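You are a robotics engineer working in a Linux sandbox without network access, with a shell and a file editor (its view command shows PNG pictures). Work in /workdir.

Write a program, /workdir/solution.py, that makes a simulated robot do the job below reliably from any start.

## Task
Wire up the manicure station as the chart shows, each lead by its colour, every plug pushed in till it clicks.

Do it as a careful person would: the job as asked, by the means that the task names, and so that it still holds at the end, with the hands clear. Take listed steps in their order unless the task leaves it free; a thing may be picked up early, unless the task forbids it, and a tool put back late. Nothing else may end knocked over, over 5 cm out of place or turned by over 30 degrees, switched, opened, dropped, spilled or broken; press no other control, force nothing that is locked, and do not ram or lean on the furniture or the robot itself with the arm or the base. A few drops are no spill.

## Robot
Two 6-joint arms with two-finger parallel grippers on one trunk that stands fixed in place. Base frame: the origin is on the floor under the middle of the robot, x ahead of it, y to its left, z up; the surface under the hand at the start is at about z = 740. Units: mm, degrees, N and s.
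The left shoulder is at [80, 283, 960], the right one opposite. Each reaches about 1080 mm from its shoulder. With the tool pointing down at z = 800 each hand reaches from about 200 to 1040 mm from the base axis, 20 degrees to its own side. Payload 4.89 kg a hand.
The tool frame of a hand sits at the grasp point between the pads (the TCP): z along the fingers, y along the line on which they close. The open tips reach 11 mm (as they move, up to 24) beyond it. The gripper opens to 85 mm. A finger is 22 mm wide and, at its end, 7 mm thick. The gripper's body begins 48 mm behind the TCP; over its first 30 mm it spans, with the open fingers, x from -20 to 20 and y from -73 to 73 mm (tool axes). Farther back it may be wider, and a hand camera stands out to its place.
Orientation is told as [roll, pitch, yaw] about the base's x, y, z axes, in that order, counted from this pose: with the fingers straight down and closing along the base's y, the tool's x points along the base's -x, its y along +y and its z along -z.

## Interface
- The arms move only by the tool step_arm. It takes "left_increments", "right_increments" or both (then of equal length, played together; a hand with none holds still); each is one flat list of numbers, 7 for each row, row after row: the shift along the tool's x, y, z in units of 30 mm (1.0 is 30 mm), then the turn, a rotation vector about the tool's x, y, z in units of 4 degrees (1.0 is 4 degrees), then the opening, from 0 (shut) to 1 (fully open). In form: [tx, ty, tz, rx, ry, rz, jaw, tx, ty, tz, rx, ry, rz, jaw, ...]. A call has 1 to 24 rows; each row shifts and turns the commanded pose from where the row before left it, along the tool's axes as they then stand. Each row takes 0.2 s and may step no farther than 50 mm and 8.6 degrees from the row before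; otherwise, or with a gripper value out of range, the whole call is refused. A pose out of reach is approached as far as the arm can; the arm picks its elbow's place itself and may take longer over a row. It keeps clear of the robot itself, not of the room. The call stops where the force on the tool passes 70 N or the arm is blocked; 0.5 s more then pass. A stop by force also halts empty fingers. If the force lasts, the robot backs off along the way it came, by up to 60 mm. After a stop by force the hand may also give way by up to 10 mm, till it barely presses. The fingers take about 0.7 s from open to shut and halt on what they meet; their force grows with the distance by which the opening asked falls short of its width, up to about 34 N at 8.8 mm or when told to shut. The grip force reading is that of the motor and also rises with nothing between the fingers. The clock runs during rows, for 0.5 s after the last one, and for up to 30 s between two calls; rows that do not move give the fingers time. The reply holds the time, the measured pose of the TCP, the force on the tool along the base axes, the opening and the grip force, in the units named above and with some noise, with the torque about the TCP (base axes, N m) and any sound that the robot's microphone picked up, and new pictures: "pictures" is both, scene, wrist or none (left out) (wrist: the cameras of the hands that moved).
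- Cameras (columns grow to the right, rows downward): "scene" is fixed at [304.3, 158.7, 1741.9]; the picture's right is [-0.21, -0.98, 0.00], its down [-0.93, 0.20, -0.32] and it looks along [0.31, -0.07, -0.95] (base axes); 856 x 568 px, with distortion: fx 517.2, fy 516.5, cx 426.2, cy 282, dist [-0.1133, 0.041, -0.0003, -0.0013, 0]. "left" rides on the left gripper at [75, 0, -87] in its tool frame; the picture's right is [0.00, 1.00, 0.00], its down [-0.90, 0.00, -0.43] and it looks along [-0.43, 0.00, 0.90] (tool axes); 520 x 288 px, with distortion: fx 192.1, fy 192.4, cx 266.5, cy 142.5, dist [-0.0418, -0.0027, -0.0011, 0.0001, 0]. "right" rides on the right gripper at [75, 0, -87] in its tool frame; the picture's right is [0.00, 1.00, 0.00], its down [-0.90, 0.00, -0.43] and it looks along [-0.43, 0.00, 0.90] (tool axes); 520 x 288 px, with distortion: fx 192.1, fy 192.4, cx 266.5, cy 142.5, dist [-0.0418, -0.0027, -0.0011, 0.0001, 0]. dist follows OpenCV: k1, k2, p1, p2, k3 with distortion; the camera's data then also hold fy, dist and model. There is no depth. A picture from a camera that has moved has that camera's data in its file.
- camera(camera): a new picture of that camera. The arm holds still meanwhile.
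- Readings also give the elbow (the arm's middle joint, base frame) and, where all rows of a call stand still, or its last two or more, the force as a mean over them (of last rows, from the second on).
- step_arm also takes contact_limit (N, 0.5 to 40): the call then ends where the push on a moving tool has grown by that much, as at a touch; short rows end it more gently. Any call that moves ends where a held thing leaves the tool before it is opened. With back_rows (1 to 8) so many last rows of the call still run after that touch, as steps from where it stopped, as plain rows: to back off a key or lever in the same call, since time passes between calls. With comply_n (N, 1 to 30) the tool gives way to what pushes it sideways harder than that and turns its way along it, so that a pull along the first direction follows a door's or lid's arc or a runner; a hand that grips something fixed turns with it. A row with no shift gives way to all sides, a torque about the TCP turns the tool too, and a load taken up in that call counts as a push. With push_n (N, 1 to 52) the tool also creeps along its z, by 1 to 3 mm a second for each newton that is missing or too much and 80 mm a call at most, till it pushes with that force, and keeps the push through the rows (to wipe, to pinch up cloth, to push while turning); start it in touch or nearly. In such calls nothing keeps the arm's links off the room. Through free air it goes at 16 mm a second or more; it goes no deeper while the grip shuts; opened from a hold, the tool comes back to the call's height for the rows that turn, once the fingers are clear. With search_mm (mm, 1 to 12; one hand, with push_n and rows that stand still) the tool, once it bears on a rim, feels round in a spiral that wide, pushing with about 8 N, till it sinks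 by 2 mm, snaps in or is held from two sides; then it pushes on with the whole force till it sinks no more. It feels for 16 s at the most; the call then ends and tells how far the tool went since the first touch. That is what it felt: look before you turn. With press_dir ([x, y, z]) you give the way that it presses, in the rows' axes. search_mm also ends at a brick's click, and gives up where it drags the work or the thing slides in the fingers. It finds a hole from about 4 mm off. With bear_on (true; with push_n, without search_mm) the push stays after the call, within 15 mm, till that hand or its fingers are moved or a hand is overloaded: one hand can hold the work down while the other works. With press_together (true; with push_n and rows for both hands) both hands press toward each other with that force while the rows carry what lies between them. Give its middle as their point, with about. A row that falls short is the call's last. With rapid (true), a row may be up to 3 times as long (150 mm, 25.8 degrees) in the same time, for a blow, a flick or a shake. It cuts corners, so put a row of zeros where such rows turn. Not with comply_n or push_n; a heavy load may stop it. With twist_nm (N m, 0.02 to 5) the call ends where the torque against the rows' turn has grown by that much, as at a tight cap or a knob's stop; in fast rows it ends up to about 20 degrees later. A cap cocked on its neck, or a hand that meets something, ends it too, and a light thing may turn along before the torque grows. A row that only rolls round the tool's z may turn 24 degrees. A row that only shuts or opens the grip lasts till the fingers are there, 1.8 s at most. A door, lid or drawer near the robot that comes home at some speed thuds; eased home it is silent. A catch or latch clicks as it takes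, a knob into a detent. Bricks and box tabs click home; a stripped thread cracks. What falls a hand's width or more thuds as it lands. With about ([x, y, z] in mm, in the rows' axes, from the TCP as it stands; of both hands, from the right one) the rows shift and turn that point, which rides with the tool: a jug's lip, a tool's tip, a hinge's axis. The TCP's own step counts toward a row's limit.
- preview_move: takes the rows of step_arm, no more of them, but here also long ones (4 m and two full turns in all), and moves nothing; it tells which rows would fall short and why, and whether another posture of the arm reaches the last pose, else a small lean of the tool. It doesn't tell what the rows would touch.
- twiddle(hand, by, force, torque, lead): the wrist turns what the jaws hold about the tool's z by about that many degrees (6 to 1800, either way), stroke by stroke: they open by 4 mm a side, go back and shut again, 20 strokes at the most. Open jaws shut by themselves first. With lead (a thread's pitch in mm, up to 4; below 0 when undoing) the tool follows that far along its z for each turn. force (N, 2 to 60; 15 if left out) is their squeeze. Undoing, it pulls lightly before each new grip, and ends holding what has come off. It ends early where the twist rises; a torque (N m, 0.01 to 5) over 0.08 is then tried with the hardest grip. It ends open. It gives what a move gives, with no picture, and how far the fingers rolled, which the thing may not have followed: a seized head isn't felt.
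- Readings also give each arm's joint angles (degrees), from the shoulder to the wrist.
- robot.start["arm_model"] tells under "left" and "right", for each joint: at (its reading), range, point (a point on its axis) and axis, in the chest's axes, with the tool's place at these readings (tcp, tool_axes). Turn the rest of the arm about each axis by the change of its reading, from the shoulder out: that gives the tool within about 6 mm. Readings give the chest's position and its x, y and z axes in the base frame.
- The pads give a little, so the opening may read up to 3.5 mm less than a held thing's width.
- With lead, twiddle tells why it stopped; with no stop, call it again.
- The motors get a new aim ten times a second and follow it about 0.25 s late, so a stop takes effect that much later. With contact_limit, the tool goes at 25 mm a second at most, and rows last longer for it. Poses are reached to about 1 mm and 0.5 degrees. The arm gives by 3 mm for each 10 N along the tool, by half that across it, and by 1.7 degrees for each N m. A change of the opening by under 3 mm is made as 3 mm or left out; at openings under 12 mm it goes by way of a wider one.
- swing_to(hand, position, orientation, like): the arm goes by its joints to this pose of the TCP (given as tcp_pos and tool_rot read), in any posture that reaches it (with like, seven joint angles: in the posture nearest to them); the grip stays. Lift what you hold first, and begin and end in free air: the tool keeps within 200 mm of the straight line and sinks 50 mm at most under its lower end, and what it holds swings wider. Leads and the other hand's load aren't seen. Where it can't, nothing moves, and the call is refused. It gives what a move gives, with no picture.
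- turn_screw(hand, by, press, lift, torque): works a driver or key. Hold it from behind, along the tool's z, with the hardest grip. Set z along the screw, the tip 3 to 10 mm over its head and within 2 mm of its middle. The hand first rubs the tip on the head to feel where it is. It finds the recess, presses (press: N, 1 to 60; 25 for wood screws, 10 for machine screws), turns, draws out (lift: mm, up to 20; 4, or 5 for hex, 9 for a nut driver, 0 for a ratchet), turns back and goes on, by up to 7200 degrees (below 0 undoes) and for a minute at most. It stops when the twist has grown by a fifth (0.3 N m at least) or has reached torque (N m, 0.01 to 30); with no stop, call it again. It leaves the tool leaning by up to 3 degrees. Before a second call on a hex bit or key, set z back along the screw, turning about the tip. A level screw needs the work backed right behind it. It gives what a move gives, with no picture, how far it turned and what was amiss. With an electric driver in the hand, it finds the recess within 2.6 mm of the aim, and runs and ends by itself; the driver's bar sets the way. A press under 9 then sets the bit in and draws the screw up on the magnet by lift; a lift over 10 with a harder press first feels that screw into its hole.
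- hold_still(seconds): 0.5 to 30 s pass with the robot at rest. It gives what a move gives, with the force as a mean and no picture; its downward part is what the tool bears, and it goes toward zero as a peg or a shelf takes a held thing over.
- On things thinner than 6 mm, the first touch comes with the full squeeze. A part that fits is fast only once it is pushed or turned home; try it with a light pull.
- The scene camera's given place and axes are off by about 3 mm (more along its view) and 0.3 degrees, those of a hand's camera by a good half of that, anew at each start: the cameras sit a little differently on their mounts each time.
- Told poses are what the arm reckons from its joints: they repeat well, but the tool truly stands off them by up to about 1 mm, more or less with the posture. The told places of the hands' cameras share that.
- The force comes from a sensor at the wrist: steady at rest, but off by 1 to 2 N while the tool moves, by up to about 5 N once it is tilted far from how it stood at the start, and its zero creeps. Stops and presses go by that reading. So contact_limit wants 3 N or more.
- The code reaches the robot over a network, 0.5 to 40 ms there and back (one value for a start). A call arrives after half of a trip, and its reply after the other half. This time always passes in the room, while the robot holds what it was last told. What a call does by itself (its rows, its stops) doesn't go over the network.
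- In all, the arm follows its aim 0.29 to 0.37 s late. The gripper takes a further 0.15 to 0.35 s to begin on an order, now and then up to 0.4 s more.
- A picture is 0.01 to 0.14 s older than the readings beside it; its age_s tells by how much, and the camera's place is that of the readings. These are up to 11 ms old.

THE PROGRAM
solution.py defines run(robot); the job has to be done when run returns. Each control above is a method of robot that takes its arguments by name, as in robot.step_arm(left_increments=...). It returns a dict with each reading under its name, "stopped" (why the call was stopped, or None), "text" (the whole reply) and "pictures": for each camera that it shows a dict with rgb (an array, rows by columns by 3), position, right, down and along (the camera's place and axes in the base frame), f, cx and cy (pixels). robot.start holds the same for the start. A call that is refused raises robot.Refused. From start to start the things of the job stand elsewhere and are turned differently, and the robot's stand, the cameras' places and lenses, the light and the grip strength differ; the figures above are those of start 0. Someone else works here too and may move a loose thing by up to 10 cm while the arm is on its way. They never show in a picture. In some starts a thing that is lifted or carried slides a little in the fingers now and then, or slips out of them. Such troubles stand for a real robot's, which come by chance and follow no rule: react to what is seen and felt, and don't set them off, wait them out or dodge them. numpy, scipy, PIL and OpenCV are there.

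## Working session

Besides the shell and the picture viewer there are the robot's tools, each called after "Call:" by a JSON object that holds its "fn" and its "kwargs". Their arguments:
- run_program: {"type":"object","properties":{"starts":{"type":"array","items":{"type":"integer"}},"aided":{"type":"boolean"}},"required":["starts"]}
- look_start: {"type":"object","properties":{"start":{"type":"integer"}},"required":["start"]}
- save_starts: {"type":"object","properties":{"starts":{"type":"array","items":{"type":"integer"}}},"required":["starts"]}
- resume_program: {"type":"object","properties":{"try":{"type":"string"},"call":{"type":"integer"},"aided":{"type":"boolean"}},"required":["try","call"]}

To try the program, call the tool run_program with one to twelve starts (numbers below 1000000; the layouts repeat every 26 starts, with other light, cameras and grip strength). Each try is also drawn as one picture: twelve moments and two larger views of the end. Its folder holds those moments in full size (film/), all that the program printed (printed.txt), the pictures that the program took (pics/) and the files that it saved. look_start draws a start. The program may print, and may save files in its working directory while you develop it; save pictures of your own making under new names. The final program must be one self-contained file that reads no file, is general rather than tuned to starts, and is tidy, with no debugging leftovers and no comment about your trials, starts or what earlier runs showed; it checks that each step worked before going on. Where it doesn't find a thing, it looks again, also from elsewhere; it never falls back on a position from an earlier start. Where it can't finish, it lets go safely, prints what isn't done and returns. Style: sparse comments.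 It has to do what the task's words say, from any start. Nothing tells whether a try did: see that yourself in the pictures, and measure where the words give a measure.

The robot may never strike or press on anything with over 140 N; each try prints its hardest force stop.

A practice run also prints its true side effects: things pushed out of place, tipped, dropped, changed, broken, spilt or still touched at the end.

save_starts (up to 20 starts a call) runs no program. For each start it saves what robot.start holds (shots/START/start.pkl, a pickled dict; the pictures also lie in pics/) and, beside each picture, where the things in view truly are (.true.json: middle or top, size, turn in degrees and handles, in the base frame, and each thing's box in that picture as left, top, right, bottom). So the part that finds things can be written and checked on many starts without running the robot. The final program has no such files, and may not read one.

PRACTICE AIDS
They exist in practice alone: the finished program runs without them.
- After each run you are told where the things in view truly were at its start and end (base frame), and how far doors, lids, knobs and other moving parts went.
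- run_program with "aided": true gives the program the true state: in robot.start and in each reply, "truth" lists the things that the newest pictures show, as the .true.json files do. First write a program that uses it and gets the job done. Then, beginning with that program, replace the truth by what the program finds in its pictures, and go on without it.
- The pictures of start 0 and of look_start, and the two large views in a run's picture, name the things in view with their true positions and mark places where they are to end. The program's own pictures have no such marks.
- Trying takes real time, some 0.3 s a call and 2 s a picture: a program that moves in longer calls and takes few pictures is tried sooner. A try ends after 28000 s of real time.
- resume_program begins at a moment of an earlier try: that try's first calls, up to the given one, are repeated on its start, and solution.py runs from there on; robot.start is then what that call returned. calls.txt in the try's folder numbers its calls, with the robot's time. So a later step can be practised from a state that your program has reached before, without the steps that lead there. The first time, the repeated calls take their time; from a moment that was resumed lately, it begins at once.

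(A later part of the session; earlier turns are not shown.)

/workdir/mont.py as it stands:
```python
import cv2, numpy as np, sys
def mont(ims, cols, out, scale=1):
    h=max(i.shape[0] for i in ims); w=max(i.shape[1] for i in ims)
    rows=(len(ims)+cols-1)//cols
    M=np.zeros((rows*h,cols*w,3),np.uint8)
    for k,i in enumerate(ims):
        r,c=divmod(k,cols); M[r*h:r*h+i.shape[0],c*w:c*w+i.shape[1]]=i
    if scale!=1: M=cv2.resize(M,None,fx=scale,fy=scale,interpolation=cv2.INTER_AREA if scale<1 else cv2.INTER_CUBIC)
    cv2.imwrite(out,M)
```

```bash
cd /workdir; python3 -c "
import json,pickle
seen=set()
for s in range(40):
    T={}
    for c in ['scene','left','right']:
        for t in json.load(open(f'shots/{s}/pics/000_{c}.true.json'))['things']:
            T[(t['name'],tuple(t['centre']))]=t
    for k,t in T.items():
        if 'lead' in k[0]: continue
        if 'plug' in k[0]:
            kk=(k[0],tuple(t['size']))
            if kk in seen: continue
            seen.add(kk)
        print(s,{a:b for a,b in t.items() if a!='box'})
    d=pickle.load(open(f'shots/{s}/start.pkl','rb'))
for s in range(0,40,3):
    d=pickle.load(open(f'shots/{s}/start.pkl','rb'))
    p=d['pictures']
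    print(s,d['left_tcp_pos'],d['right_tcp_pos'],d['left_tool_rot'],[(c,p[c]['rgb'].shape[:2],p[c]['f'],p[c]['cx'],p[c]['cy']) for c in p], (p['left']['position']-d['left_tcp_pos']).round(1), p['left']['along'])
"
python3 -c "
from mont import *
ims=[]
for s in [1,2,5,12]:
  for c in ['left','right']:
    ims.append(cv2.imread(f'shots/{s}/pics/000_{c}.png')[::-1,::-1])
mont(ims,2,'v/a.png',1.5)"
```

```text
0 {'name': 'purple plug', 'centre': [593.0, 213.0, 746.0], 'size': [13.0, 13.0, 48.0], 'yaw': -70.0, 'tilt': 90, 'foot_top_z': [740.0, 753.0]}
0 {'name': 'yellow plug', 'centre': [565.0, 361.0, 746.0], 'size': [13.0, 13.0, 48.0], 'yaw': -78.0, 'tilt': 90, 'foot_top_z': [740.0, 753.0]}
0 {'name': 'green plug', 'centre': [579.0, 38.0, 747.0], 'size': [13.0, 13.0, 48.0], 'yaw': -96.0, 'tilt': 88, 'foot_top_z': [740.0, 754.0]}
0 {'name': 'red plug', 'centre': [676.0, 44.0, 746.0], 'size': [13.0, 13.0, 48.0], 'yaw': -96.0, 'tilt': 90, 'foot_top_z': [740.0, 753.0]}
0 {'name': 'blue plug', 'centre': [651.0, -171.0, 746.0], 'size': [13.0, 13.0, 68.0], 'yaw': -99.0, 'tilt': 90, 'foot_top_z': [740.0, 753.0]}
0 {'name': 'drill unit', 'centre': [795.0, -193.0, 770.0], 'size': [120.0, 110.0, 60.0], 'yaw': -96.0, 'tilt': 0, 'foot_top_z': [740.0, 800.0]}
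1 {'name': 'drill unit', 'centre': [884.0, -185.0, 770.0], 'size': [120.0, 110.0, 60.0], 'yaw': -87.0, 'tilt': 0, 'foot_top_z': [740.0, 800.0]}
2 {'name': 'desk ring light', 'centre': [805.0, 295.0, 861.0], 'size': [119.0, 110.0, 243.0], 'yaw': -90.0, 'tilt': 0, 'foot_top_z': [740.0, 983.0]}
4 {'name': 'mini curing lamp', 'centre': [789.0, 338.0, 778.0], 'size': [140.0, 110.0, 76.0], 'yaw': -90.0, 'tilt': 0, 'foot_top_z': [740.0, 816.0]}
5 {'name': 'polish shaker', 'centre': [872.0, -67.0, 781.0], 'size': [75.0, 110.0, 82.0], 'yaw': -92.0, 'tilt': 0, 'foot_top_z': [740.0, 822.0]}
6 {'name': 'drill unit', 'centre': [795.0, -195.0, 770.0], 'size': [120.0, 110.0, 60.0], 'yaw': -94.0, 'tilt': 0, 'foot_top_z': [740.0, 800.0]}
7 {'name': 'foot pedal', 'centre': [942.0, -380.0, 768.0], 'size': [70.0, 110.0, 56.0], 'yaw': -90.0, 'tilt': 0, 'foot_top_z': [740.0, 796.0]}
8 {'name': 'drill unit', 'centre': [888.0, -288.0, 770.0], 'size': [120.0, 110.0, 60.0], 'yaw': -89.0, 'tilt': 0, 'foot_top_z': [740.0, 800.0]}
9 {'name': 'drill unit', 'centre': [805.0, -295.0, 770.0], 'size': [120.0, 110.0, 60.0], 'yaw': -90.0, 'tilt': 0, 'foot_top_z': [740.0, 800.0]}
10 {'name': 'foot pedal', 'centre': [931.0, -365.0, 768.0], 'size': [70.0, 110.0, 56.0], 'yaw': -91.0, 'tilt': 0, 'foot_top_z': [740.0, 796.0]}
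11 {'name': 'polish shaker', 'centre': [849.0, -165.0, 781.0], 'size': [75.0, 110.0, 82.0], 'yaw': -95.0, 'tilt': 0, 'foot_top_z': [740.0, 822.0]}
12 {'name': 'drill unit', 'centre': [844.0, -207.0, 770.0], 'size': [120.0, 110.0, 60.0], 'yaw': -93.0, 'tilt': 0, 'foot_top_z': [740.0, 800.0]}
13 {'name': 'drill unit', 'centre': [890.0, -296.0, 770.0], 'size': [120.0, 110.0, 60.0], 'yaw': -83.0, 'tilt': 0, 'foot_top_z': [740.0, 800.0]}
14 {'name': 'polish shaker', 'centre': [869.0, -20.0, 781.0], 'size': [75.0, 110.0, 82.0], 'yaw': -93.0, 'tilt': 0, 'foot_top_z': [740.0, 822.0]}
15 {'name': 'foot pedal', 'centre': [941.0, -365.0, 768.0], 'size': [70.0, 110.0, 56.0], 'yaw': -84.0, 'tilt': 0, 'foot_top_z': [740.0, 796.0]}
16 {'name': 'drill unit', 'centre': [888.0, -308.0, 770.0], 'size': [120.0, 110.0, 60.0], 'yaw': -92.0, 'tilt': 0, 'foot_top_z': [740.0, 800.0]}
17 {'name': 'desk ring light', 'centre': [905.0, 295.0, 861.0], 'size': [119.0, 110.0, 243.0], 'yaw': -90.0, 'tilt': 0, 'foot_top_z': [740.0, 983.0]}
18 {'name': 'desk ring light', 'centre': [905.0, 195.0, 861.0], 'size': [119.0, 110.0, 243.0], 'yaw': -90.0, 'tilt': 0, 'foot_top_z': [740.0, 983.0]}
19 {'name': 'drill unit', 'centre': [947.0, -340.0, 770.0], 'size': [120.0, 110.0, 60.0], 'yaw': -87.0, 'tilt': 0, 'foot_top_z': [740.0, 800.0]}
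20 {'name': 'mini curing lamp', 'centre': [855.0, 435.0, 778.0], 'size': [140.0, 110.0, 76.0], 'yaw': -90.0, 'tilt': 0, 'foot_top_z': [740.0, 816.0]}
21 {'name': 'desk ring light', 'centre': [905.0, 95.0, 861.0], 'size': [119.0, 110.0, 243.0], 'yaw': -90.0, 'tilt': 0, 'foot_top_z': [740.0, 983.0]}
22 {'name': 'foot pedal', 'centre': [934.0, -320.0, 768.0], 'size': [70.0, 110.0, 56.0], 'yaw': -92.0, 'tilt': 0, 'foot_top_z': [740.0, 796.0]}
23 {'name': 'desk ring light', 'centre': [855.0, 195.0, 861.0], 'size': [119.0, 110.0, 243.0], 'yaw': -90.0, 'tilt': 0, 'foot_top_z': [740.0, 983.0]}
25 {'name': 'drill unit', 'centre': [791.0, -142.0, 770.0], 'size': [120.0, 110.0, 60.0], 'yaw': -94.0, 'tilt': 0, 'foot_top_z': [740.0, 800.0]}
26 {'name': 'mini curing lamp', 'centre': [805.0, 385.0, 778.0], 'size': [140.0, 110.0, 76.0], 'yaw': -90.0, 'tilt': 0, 'foot_top_z': [740.0, 816.0]}
27 {'name': 'desk ring light', 'centre': [905.0, 245.0, 861.0], 'size': [119.0, 110.0, 243.0], 'yaw': -90.0, 'tilt': 0, 'foot_top_z': [740.0, 983.0]}
28 {'name': 'polish shaker', 'centre': [782.0, -17.0, 781.0], 'size': [75.0, 110.0, 82.0], 'yaw': -96.0, 'tilt': 0, 'foot_top_z': [740.0, 822.0]}
29 {'name': 'mini curing lamp', 'centre': [933.0, 389.0, 778.0], 'size': [140.0, 110.0, 76.0], 'yaw': -90.0, 'tilt': 0, 'foot_top_z': [740.0, 816.0]}
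30 {'name': 'foot pedal', 'centre': [805.0, -372.0, 768.0], 'size': [70.0, 110.0, 56.0], 'yaw': -90.0, 'tilt': 0, 'foot_top_z': [740.0, 796.0]}
31 {'name': 'drill unit', 'centre': [891.0, -191.0, 770.0], 'size': [120.0, 110.0, 60.0], 'yaw': -88.0, 'tilt': 0, 'foot_top_z': [740.0, 800.0]}
32 {'name': 'mini curing lamp', 'centre': [805.0, 385.0, 778.0], 'size': [140.0, 110.0, 76.0], 'yaw': -90.0, 'tilt': 0, 'foot_top_z': [740.0, 816.0]}
33 {'name': 'mini curing lamp', 'centre': [934.0, 339.0, 778.0], 'size': [140.0, 110.0, 76.0], 'yaw': -91.0, 'tilt': 0, 'foot_top_z': [740.0, 816.0]}
34 {'name': 'drill unit', 'centre': [888.0, -288.0, 770.0], 'size': [120.0, 110.0, 60.0], 'yaw': -89.0, 'tilt': 0, 'foot_top_z': [740.0, 800.0]}
35 {'name': 'desk ring light', 'centre': [805.0, 145.0, 861.0], 'size': [119.0, 110.0, 243.0], 'yaw': -90.0, 'tilt': 0, 'foot_top_z': [740.0, 983.0]}
36 {'name': 'polish shaker', 'centre': [921.0, -118.0, 781.0], 'size': [75.0, 110.0, 82.0], 'yaw': -80.0, 'tilt': 0, 'foot_top_z': [740.0, 822.0]}
37 {'name': 'drill unit', 'centre': [853.0, -289.0, 770.0], 'size': [120.0, 110.0, 60.0], 'yaw': -87.0, 'tilt': 0, 'foot_top_z': [740.0, 800.0]}
38 {'name': 'drill unit', 'centre': [844.0, -207.0, 770.0], 'size': [120.0, 110.0, 60.0], 'yaw': -93.0, 'tilt': 0, 'foot_top_z': [740.0, 800.0]}
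39 {'name': 'polish shaker', 'centre': [879.0, -171.0, 781.0], 'size': [75.0, 110.0, 82.0], 'yaw': -87.0, 'tilt': 0, 'foot_top_z': [740.0, 822.0]}
0 [580.3, 361.6, 1076.0] [536.7, -160.7, 999.4] [0.0, 0.0, 0.0] [('scene', (568, 856), 517.2, 426.2, 282.0), ('right', (288, 520), 192.1, 266.5, 142.5), ('left', (288, 520), 192.1, 266.5, 142.5)] [-74.7  -0.2  87.2] [ 4.300e-01  1.000e-04 -9.029e-01]
3 [570.6, 307.9, 1054.8] [543.8, -135.0, 1005.8] [0.1, 0.0, 0.0] [('scene', (568, 856), 574.8, 426.2, 282.0), ('right', (288, 520), 192.1, 266.5, 142.5), ('left', (288, 520), 192.1, 266.5, 142.5)] [-75.5   0.3  87. ] [ 4.292e-01  3.000e-04 -9.032e-01]
6 [597.7, 364.4, 1030.8] [612.1, -175.7, 1026.8] [0.0, 0.0, -0.1] [('scene', (568, 856), 552.7, 426.2, 282.0), ('right', (288, 520), 192.1, 266.5, 142.5), ('left', (288, 520), 192.1, 266.5, 142.5)] [-74.6   0.2  87.2] [ 4.298e-01  6.000e-04 -9.029e-01]
9 [532.8, 174.5, 1076.1] [693.3, -322.9, 1025.1] [0.1, 0.0, 0.1] [('scene', (568, 856), 548.1, 426.2, 282.0), ('right', (288, 520), 192.1, 266.5, 142.5), ('left', (288, 520), 192.1, 266.5, 142.5)] [-75.4  -0.8  87.1] [ 4.302e-01  8.000e-04 -9.028e-01]
12 [528.0, 293.0, 1093.7] [709.8, -266.0, 1000.9] [0.0, 0.0, 0.0] [('scene', (568, 856), 619.5, 426.2, 282.0), ('right', (288, 520), 192.1, 266.5, 142.5), ('left', (288, 520), 192.1, 266.5, 142.5)] [-75.5   0.5  87. ] [ 0.4304  0.0013 -0.9026]
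15 [589.0, 221.2, 1094.0] [576.4, -304.5, 1004.5] [0.0, 0.0, 0.0] [('scene', (568, 856), 624.0, 426.2, 282.0), ('right', (288, 520), 192.1, 266.5, 142.5), ('left', (288, 520), 192.1, 266.5, 142.5)] [-74.6   0.1  87.2] [ 4.303e-01 -1.000e-04 -9.027e-01]
18 [588.5, 234.7, 1048.7] [516.6, -217.8, 1061.4] [0.0, 0.0, -0.1] [('scene', (568, 856), 560.2, 426.2, 282.0), ('right', (288, 520), 192.1, 266.5, 142.5), ('left', (288, 520), 192.1, 266.5, 142.5)] [-74.6  -0.1  87.4] [ 4.306e-01  2.000e-04 -9.026e-01]
21 [608.3, 104.0, 1036.6] [519.2, -362.6, 1034.5] [0.0, 0.0, 0.0] [('scene', (568, 856), 567.7, 426.2, 282.0), ('right', (288, 520), 192.1, 266.5, 142.5), ('left', (288, 520), 192.1, 266.5, 142.5)] [-74.9  -0.3  87. ] [ 0.4307  0.001  -0.9025]
24 [549.8, 225.4, 1038.2] [542.6, -139.4, 1097.5] [0.0, 0.0, 0.0] [('scene', (568, 856), 687.4, 426.2, 282.0), ('right', (288, 520), 192.1, 266.5, 142.5), ('left', (288, 520), 192.1, 266.5, 142.5)] [-74.5  -0.2  86.8] [ 4.290e-01 -9.000e-04 -9.033e-01]
27 [653.1, 275.8, 1074.2] [586.6, -189.8, 1013.1] [0.0, 0.0, 0.0] [('scene', (568, 856), 608.0, 426.2, 282.0), ('right', (288, 520), 192.1, 266.5, 142.5), ('left', (288, 520), 192.1, 266.5, 142.5)] [-75.3  -0.3  87.1] [ 4.308e-01  5.000e-04 -9.024e-01]
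30 [521.3, 206.8, 1089.1] [698.3, -336.4, 1017.9] [-0.1, -0.1, 0.0] [('scene', (568, 856), 532.8, 426.2, 282.0), ('right', (288, 520), 192.1, 266.5, 142.5), ('left', (288, 520), 192.1, 266.5, 142.5)] [-75.4   0.3  87. ] [ 4.324e-01 -7.000e-04 -9.016e-01]
33 [613.6, 242.8, 1024.6] [525.3, -196.6, 1055.7] [0.0, 0.0, 0.0] [('scene', (568, 856), 687.4, 426.2, 282.0), ('right', (288, 520), 192.1, 266.5, 142.5), ('left', (288, 520), 192.1, 266.5, 142.5)] [-75.   -0.2  87.2] [ 4.310e-01 -2.000e-04 -9.024e-01]
36 [526.5, 191.7, 1043.8] [568.2, -191.1, 1000.0] [0.1, 0.0, -0.2] [('scene', (568, 856), 560.0, 426.2, 282.0), ('right', (288, 520), 192.1, 266.5, 142.5), ('left', (288, 520), 192.1, 266.5, 142.5)] [-75.3   0.   87.4] [ 4.289e-01  3.000e-04 -9.034e-01]
39 [539.4, 150.8, 1048.0] [522.9, -202.3, 1014.0] [-0.1, 0.0, 0.0] [('scene', (568, 856), 630.3, 426.2, 282.0), ('right', (288, 520), 192.1, 266.5, 142.5), ('left', (288, 520), 192.1, 266.5, 142.5)] [-75.5   0.2  86.8] [ 0.4306 -0.0035 -0.9025]
```

View /workdir/v/a.png

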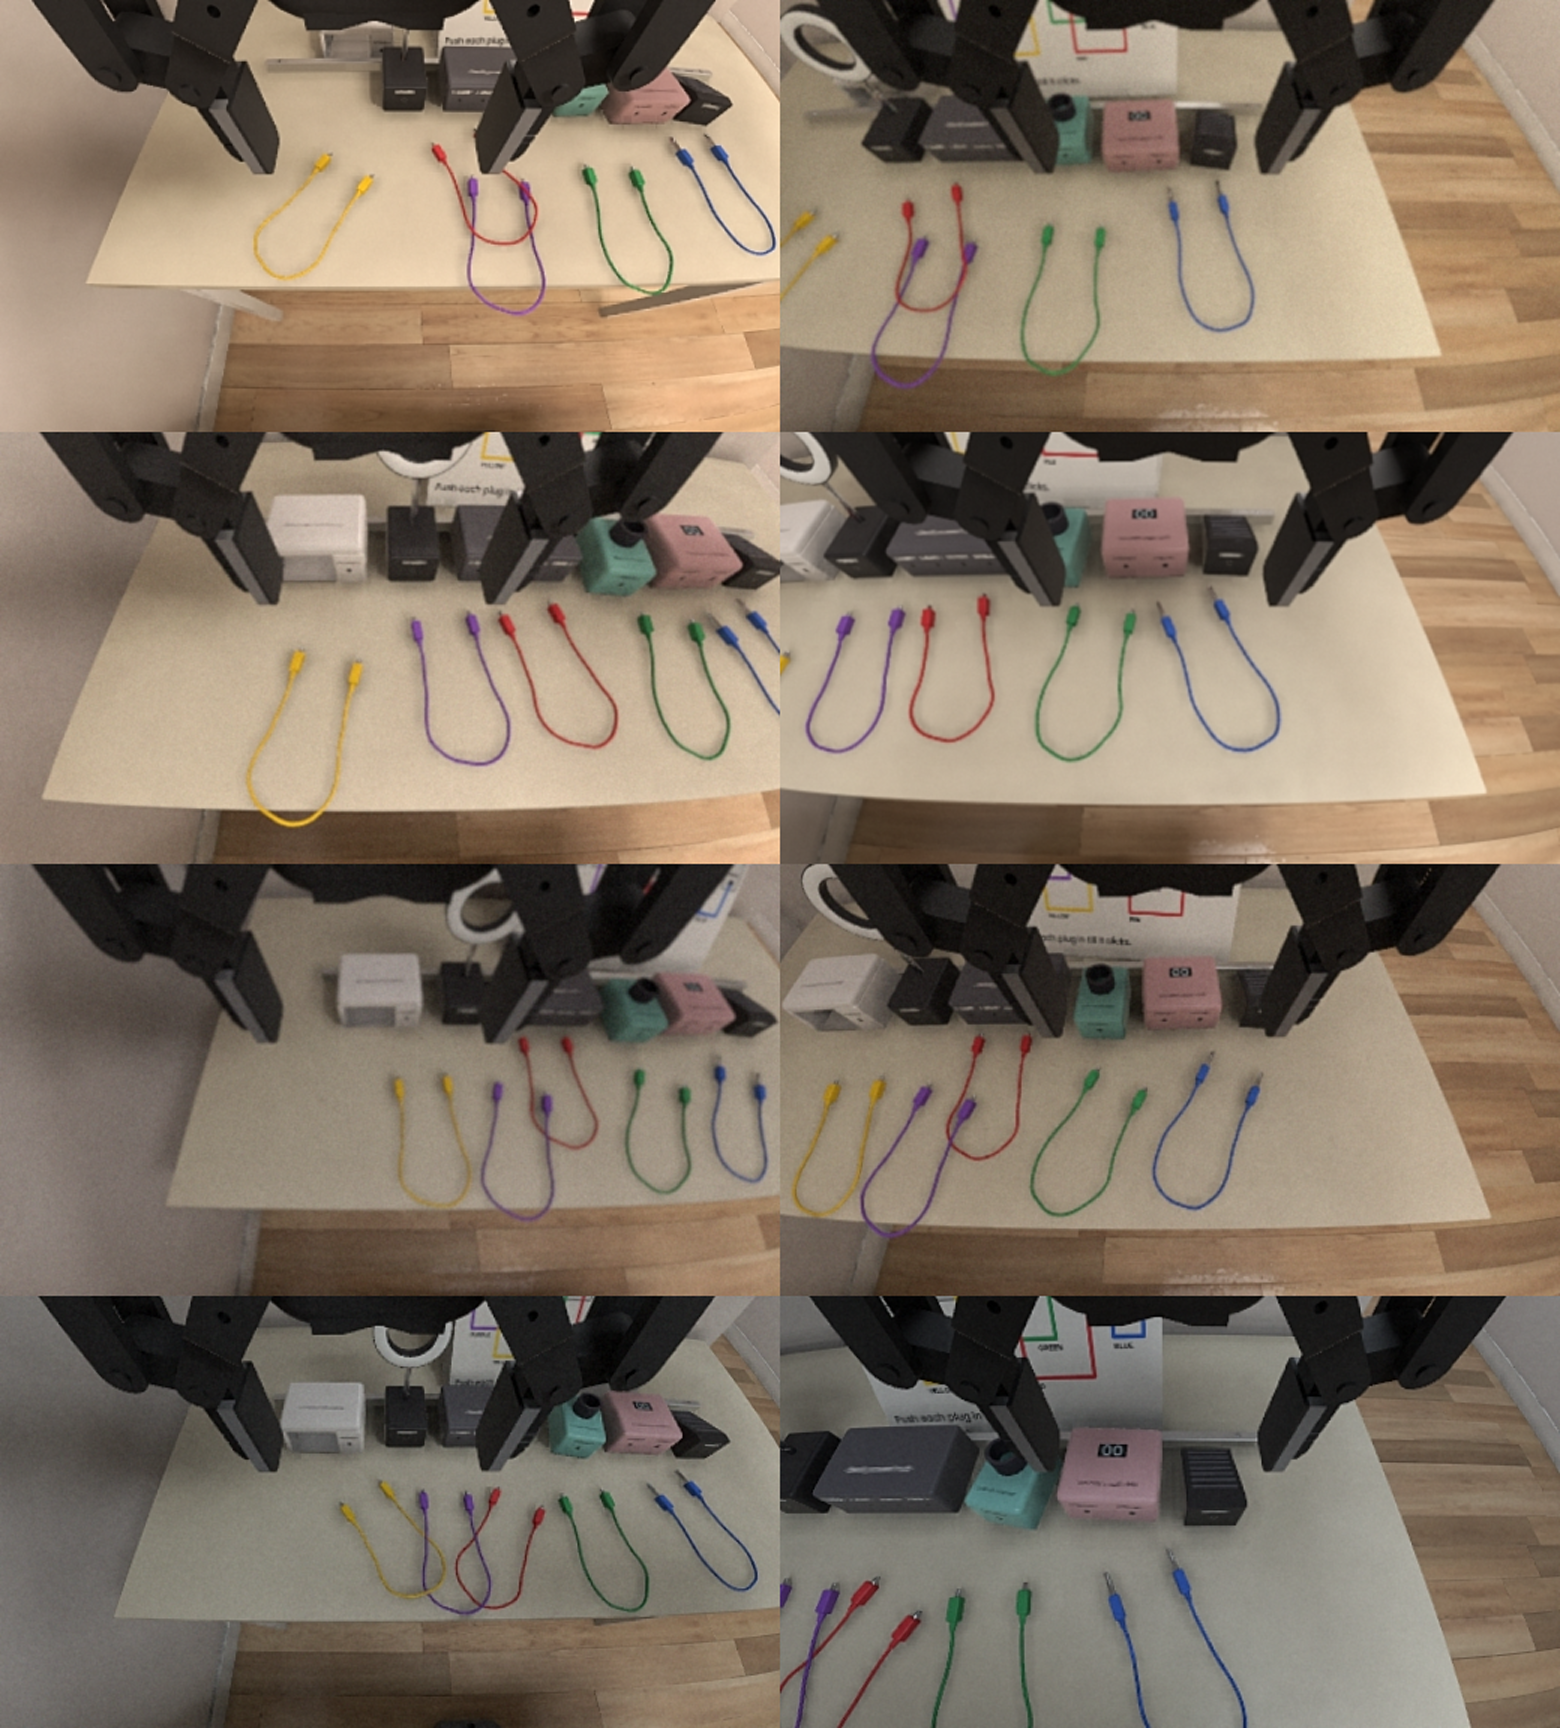

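```bash
cd /workdir; cat > lib0.py <<'E'
import numpy as np, cv2, pickle, time
from scipy.spatial.transform import Rotation as Rot
R0=np.diag([-1.,1.,-1.])
def rpy(r,p,y): return Rot.from_euler('xyz',[r,p,y],degrees=True).as_matrix()@R0
def tool(yaw=0,tilt=0): return rpy(0,-tilt,yaw)
class Arm:
    def __init__(s,robot,side):
        s.r=robot; s.side=side; s.take(robot.start); s.jaw=min(1,s.last[side+'_grip_width']/85); s.sync()
    def take(s,o):
        s.last=o; s.p=np.array(o[s.side+'_tcp_pos']); s.R=rpy(*o[s.side+'_tool_rot'])
        s.f=np.array(o[s.side+'_wrist_force']); s.w=o[s.side+'_grip_width']
    def sync(s): s.cp=s.p.copy(); s.cR=s.R.copy()
    def rows(s,p,R,jaw,step=40,turn=7,n=None):
        rv=Rot.from_matrix(s.cR.T@R).as_rotvec()
        n=n or max(1,int(np.ceil(max(np.linalg.norm(p-s.cp)/step,np.degrees(np.linalg.norm(rv))/turn))))
        out=[];Rk=s.cR
        for k in range(n):
            out.append(list(Rk.T@(p-s.cp)/n/30)+list(np.degrees(rv)/n/4)+[jaw]); Rk=Rk@Rot.from_rotvec(rv/n).as_matrix()
        return out
    def go(s,p=None,R=None,jaw=None,step=40,n=None,wait=0,**kw):
        p=s.cp if p is None else np.array(p,float); R=s.cR if R is None else R
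        if jaw is not None: s.jaw=jaw
        rows=s.rows(p,R,s.jaw,step,n=n)+[[0]*6+[s.jaw]]*wait
        s.cp=p;s.cR=R
        for i in range(0,len(rows),24):
            o=s.r.step_arm(**{s.side+'_increments':[float(x) for r in rows[i:i+24] for x in r]},**kw); s.take(o)
            if o['stopped']: s.sync(); break
        return o
    def show(s,tag=''):
        o=s.last
        print(tag,'t',o['time'],'p',s.p,'cmd-p',(s.cp-s.p).round(1),'rot',o[s.side+'_tool_rot'],'f',s.f,'tq',o[s.side+'_wrist_torque'],'w',s.w,'gf',o[s.side+'_gripper_force'],'stop',o['stopped'],{k:v for k,v in o.items() if 'sound' in k or 'hear' in k})
    def look(s):
        o=s.r.camera(camera=s.side); return o
E
cat > solution.py <<'E'
from lib0 import *
import os
def run(robot):
    print(os.getcwd(), os.listdir('.'), [a for a in dir(robot) if not a.startswith('_')])
    print(robot.start.get('truth'))
    L=Arm(robot,'left'); R=Arm(robot,'right')
    L.go([565,361,800],tool(12,0)); L.show(); o=L.look(); print(o['text']); print(o.keys())
    L.go([565,361,765],tool(12,0)); L.show(); L.look()
    L.go([600,361,790],tool(90,0)); L.show(); L.look()
    L.go([620,213,790],tool(90,0)); L.show(); L.look()
    L.go([720,340,800],tool(0,30)); L.show(); L.look()
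    L.go([720,245,800],tool(0,30)); L.show(); L.look()
    L.go([720,140,800],tool(0,30)); L.show(); L.look()
    L.go([720,60,800],tool(0,30)); L.show(); L.look()
    L.go([600,350,950],tool(0,0))
    R.go([676,44,770],tool(-6,0)); R.show(); R.look()
    R.go([651,-171,770],tool(-9,0)); R.show(); R.look()
    R.go([720,-70,800],tool(0,30)); R.show(); R.look()
    R.go([720,-190,800],tool(0,30)); R.show(); R.look()
    R.go([720,-320,800],tool(0,30)); R.show(); R.look()
    robot.camera(camera='scene')
E
```

```text
(no output)
```

Call:
{"fn": "run_program", "kwargs": {"starts": [0], "aided": true}}

```text
start 0: the program crashed; ended at 0 s after 0 calls; force stops 0; side effects: none; picture: runs/004_start0/film.png
truly, at the start (base frame, mm): purple lead middle [502.0, 138.0, 743.0]; purple plug middle [593.0, 213.0, 746.0], turned -70.0 degrees; purple plug middle [620.0, 138.0, 746.0], turned -70.0 degrees; yellow lead middle [465.0, 298.0, 742.0]; yellow plug middle [565.0, 361.0, 746.0], turned -78.0 degrees; yellow plug middle [582.0, 283.0, 746.0], turned -78.0 degrees; green lead middle [466.0, 9.0, 742.0]; green plug middle [579.0, 38.0, 747.0], turned -96.0 degrees; green plug middle [575.0, -42.0, 746.0], turned -96.0 degrees; red lead middle [561.0, 15.0, 743.0]; red plug middle [676.0, 44.0, 746.0], turned -96.0 degrees; red plug middle [668.0, -35.0, 746.0], turned -95.0 degrees; blue lead middle [525.0, -191.0, 743.0]; blue plug middle [651.0, -171.0, 746.0], turned -99.0 degrees; blue plug middle [639.0, -250.0, 746.0], turned -99.0 degrees; drill unit middle [795.0, -193.0, 770.0], turned -96.0 degrees
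truly, at the end (base frame, mm): purple lead middle [502.0, 138.0, 743.0]; purple plug middle [593.0, 213.0, 746.0], turned -70.0 degrees; purple plug middle [620.0, 138.0, 746.0], turned -70.0 degrees; yellow lead middle [465.0, 298.0, 742.0]; yellow plug middle [565.0, 361.0, 746.0], turned -78.0 degrees; yellow plug middle [582.0, 283.0, 746.0], turned -78.0 degrees; green lead middle [466.0, 9.0, 742.0]; green plug middle [579.0, 38.0, 747.0], turned -96.0 degrees; green plug middle [575.0, -42.0, 746.0], turned -96.0 degrees; red lead middle [561.0, 15.0, 743.0]; red plug middle [676.0, 44.0, 746.0], turned -96.0 degrees; red plug middle [668.0, -35.0, 746.0], turned -95.0 degrees; blue lead middle [525.0, -191.0, 743.0]; blue plug middle [651.0, -171.0, 746.0], turned -99.0 degrees; blue plug middle [639.0, -250.0, 746.0], turned -99.0 degrees; drill unit middle [795.0, -193.0, 770.0], turned -96.0 degrees
Traceback (most recent call last):
  File "solution.py", line 1, in <module>
    from lib0 import *
ModuleNotFoundError: No module named 'lib0'
```

```bash
cd /workdir; tail -n +2 solution.py > e1.py; cat lib0.py e1.py > solution.py
```

```text
(no output)
```

Call:
{"fn": "run_program", "kwargs": {"starts": [0], "aided": true}}

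```text
start 0: the program ran to its end; ended at 32 s after 28 calls; force stops 0; side effects: none; picture: runs/005_start0/film.png
truly, at the start (base frame, mm): purple lead middle [502.0, 138.0, 743.0]; purple plug middle [593.0, 213.0, 746.0], turned -70.0 degrees; purple plug middle [620.0, 138.0, 746.0], turned -70.0 degrees; yellow lead middle [465.0, 298.0, 742.0]; yellow plug middle [565.0, 361.0, 746.0], turned -78.0 degrees; yellow plug middle [582.0, 283.0, 746.0], turned -78.0 degrees; green lead middle [466.0, 9.0, 742.0]; green plug middle [579.0, 38.0, 747.0], turned -96.0 degrees; green plug middle [575.0, -42.0, 746.0], turned -96.0 degrees; red lead middle [561.0, 15.0, 743.0]; red plug middle [676.0, 44.0, 746.0], turned -96.0 degrees; red plug middle [668.0, -35.0, 746.0], turned -95.0 degrees; blue lead middle [525.0, -191.0, 743.0]; blue plug middle [651.0, -171.0, 746.0], turned -99.0 degrees; blue plug middle [639.0, -250.0, 746.0], turned -99.0 degrees; drill unit middle [795.0, -193.0, 770.0], turned -96.0 degrees
truly, at the end (base frame, mm): purple lead middle [502.0, 138.0, 743.0]; purple plug middle [593.0, 213.0, 746.0], turned -70.0 degrees; purple plug middle [620.0, 138.0, 746.0], turned -70.0 degrees; yellow lead middle [465.0, 298.0, 742.0]; yellow plug middle [565.0, 361.0, 746.0], turned -78.0 degrees; yellow plug middle [582.0, 283.0, 746.0], turned -78.0 degrees; green lead middle [466.0, 9.0, 742.0]; green plug middle [579.0, 38.0, 747.0], turned -96.0 degrees; green plug middle [575.0, -42.0, 746.0], turned -96.0 degrees; red lead middle [561.0, 15.0, 743.0]; red plug middle [676.0, 44.0, 746.0], turned -96.0 degrees; red plug middle [668.0, -35.0, 746.0], turned -95.0 degrees; blue lead middle [525.0, -191.0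, 743.0]; blue plug middle [651.0, -171.0, 746.0], turned -99.0 degrees; blue plug middle [639.0, -250.0, 746.0], turned -99.0 degrees; foot pedal middle [797.0, -330.0, 768.0], turned -98.0 degrees
 -191.0, 743.0], 'corners': [[620.0, -165.0, 746.0], [473.0, -149.0, 742.0], [458.0, -211.0, 742.0], [607.0, -244.0, 746.0]], 'top_z': 746.0}, {'name': 'blue plug', 'centre': [651.0, -171.0, 746.0], 'size': [13.0, 13.0, 68.0], 'yaw': -99.0, 'tilt': 90, 'foot_top_z': [740.0, 753.0]}, {'name': 'blue plug', 'centre': [639.0, -250.0, 746.0], 'size': [13.0, 13.0, 68.0], 'yaw': -99.0, 'tilt': 90, 'foot_top_z': [740.0, 753.0]}, {'name': 'drill unit', 'centre': [795.0, -193.0, 770.0], 'size': [120.0, 110.0, 60.0], 'yaw': -96.0, 'tilt': 0, 'foot_top_z': [740.0, 800.0]}]
 t 2.1 p [564.3 360.9 800.2] cmd-p [ 0.7  0.1 -0.2] rot [0.0, 0.1, 12.0] f [ 0.4 -0.3  0. ] tq [0.05, 0.08, 0.0] w 85.2 gf 0.0 stop None {}
taken
dict_keys(['stopped', 'text', 'taken', 'truth', 'pictures'])
 t 3.0 p [564.7 360.7 765.2] cmd-p [ 0.3  0.3 -0.2] rot [0.0, 0.0, 12.0] f [ 0.2 -0.2  0.2] tq [0.02, 0.02, 0.0] w 85.2 gf 0.2 stop None {}
 t 6.1 p [599.5 361.2 790.7] cmd-p [ 0.5 -0.2 -0.7] rot [0.1, 0.0, 89.9] f [ 0.1 -1.   0. ] tq [0.13, 0.04, -0.02] w 85.2 gf 0.0 stop None {}
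 t 8.5 p [619.6 213.3 790.3] cmd-p [ 0.4 -0.3 -0.3] rot [0.1, 0.0, 89.8] f [ 0.5 -0.3  0.3] tq [0.04, 0.08, -0.01] w 85.2 gf 0.0 stop None {}
 t 12.9 p [719.  339.8 800.8] cmd-p [ 1.   0.2 -0.8] rot [0.1, -30.1, 0.0] f [0.7 1.3 0.8] tq [-0.14, 0.14, -0.18] w 85.2 gf 0.0 stop None {}
 t 15.1 p [718.7 244.7 800.4] cmd-p [ 1.3  0.3 -0.4] rot [0.1, -30.1, 0.0] f [1.1 1.6 0.7] tq [-0.18, 0.19, -0.2] w 85.2 gf 0.0 stop None {}
 t 16.4 p [719.  139.8 801.6] cmd-p [ 1.   0.2 -1.6] rot [0.1, -30.2, 0.0] f [-1.8  2.8  2.4] tq [-0.16, 0.05, -0.2] w 85.6 gf 0.0 stop None {}
 t 17.6 p [717.7  65.9 799. ] cmd-p [ 2.3 -5.9  1. ] rot [0.4, -29.8, 1.1] f [-6.8 17.   1.4] tq [-0.03, 0.04, 0.33] w 85.6 gf 0.3 stop None {}
 t 22.5 p [675.5  44.6 769.6] cmd-p [ 0.5 -0.6  0.4] rot [0.1, 0.2, -5.7] f [-0.7  0.   0.5] tq [-0.01, -0.1, -0.01] w 85.2 gf 0.0 stop None {}
 t 25.3 p [ 650.7 -170.2  769.8] cmd-p [ 0.3 -0.8  0.2] rot [-0.2, -0.1, -8.9] f [-0.2  0.5 -0.3] tq [-0.06, -0.03, 0.0] w 85.2 gf 0.0 stop None {}
 t 27.9 p [720.1 -70.7 799.6] cmd-p [-0.1  0.7  0.4] rot [0.0, -29.9, -0.2] f [-0.8  0.2 -0.5] tq [0.0, -0.1, 0.02] w 85.2 gf 0.0 stop None {}
 t 30.1 p [ 720.4 -189.1  800.1] cmd-p [-0.4 -0.9 -0.1] rot [0.0, -29.9, -0.2] f [-0.5  0.  -0.3] tq [0.02, -0.03, 0.04] w 85.2 gf 0.0 stop None {}
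 t 31.6 p [ 720.7 -319.4  800. ] cmd-p [-0.7 -0.6  0. ] rot [0.1, -30.0, -0.2] f [-0.7  0.4 -0.5] tq [-0.03, -0.1, 0.0] w 85.2 gf 0.0 stop None {}
```

```bash
cd /workdir; ls runs/005_start0 runs/005_start0/pics; head -c 600 runs/005_start0/printed.txt; echo; head -5 runs/005_start0/calls.txt | cut -c1-300; python3 -c "
from mont import *
import glob
fs=sorted(f for f in glob.glob('runs/005_start0/pics/*.png') if 'scene' not in f and '000' not in f.split('/')[-1])
print(fs)
ims=[cv2.imread(f)[::-1,::-1] for f in fs]
mont(ims[:6],2,'v/a.png',1.8);mont(ims[6:],2,'v/b.png',1.8)"
```

```text
runs/005_start0:
calls.txt
film
film.png
pics
printed.txt
solution.py

runs/005_start0/pics:
000_left.json
000_left.png
000_right.json
000_right.png
000_scene.json
000_scene.png
002_left.json
002_left.png
004_left.json
004_left.png
007_left.json
007_left.png
009_left.json
009_left.png
012_left.json
012_left.png
014_left.json
014_left.png
016_left.json
016_left.png
018_left.json
018_left.png
022_right.json
022_right.png
025_right.json
025_right.png
027_right.json
027_right.png
029_right.json
029_right.png
032_right.json
032_right.png
033_scene.json
033_scene.png
/workdir/runs/005_start0 ['.link', 'solution.py', 'printed.txt', 'pics'] ['Refused', 'start']
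[{'name': 'purple lead', 'centre': [502.0, 138.0, 743.0], 'corners': [[600.0, 131.0, 746.0], [572.0, 206.0, 746.0], [441.0, 157.0, 742.0], [458.0, 86.0, 742.0]], 'top_z': 746.0}, {'name': 'purple plug', 'centre': [593.0, 213.0, 746.0], 'size': [13.0, 13.0, 48.0], 'yaw': -70.0, 'tilt': 90, 'foot_top_z': [740.0, 753.0]}, {'name': 'purple plug', 'centre': [620.0, 138.0, 746.0], 'size': [13.0, 13.0, 48.0], 'yaw': -70.0, 'tilt': 90, 'foot_top_z': [740.0, 753.0]}, {'name': 'yellow lead', 'centre': [465.0, 2
1 2.1 s step_arm
2 2.1 s camera
3 3.0 s step_arm
4 3.1 s camera
5 6.1 s step_arm
['runs/005_start0/pics/002_left.png', 'runs/005_start0/pics/004_left.png', 'runs/005_start0/pics/007_left.png', 'runs/005_start0/pics/009_left.png', 'runs/005_start0/pics/012_left.png', 'runs/005_start0/pics/014_left.png', 'runs/005_start0/pics/016_left.png', 'runs/005_start0/pics/018_left.png', 'runs/005_start0/pics/022_right.png', 'runs/005_start0/pics/025_right.png', 'runs/005_start0/pics/027_right.png', 'runs/005_start0/pics/029_right.png', 'runs/005_start0/pics/032_right.png']
```

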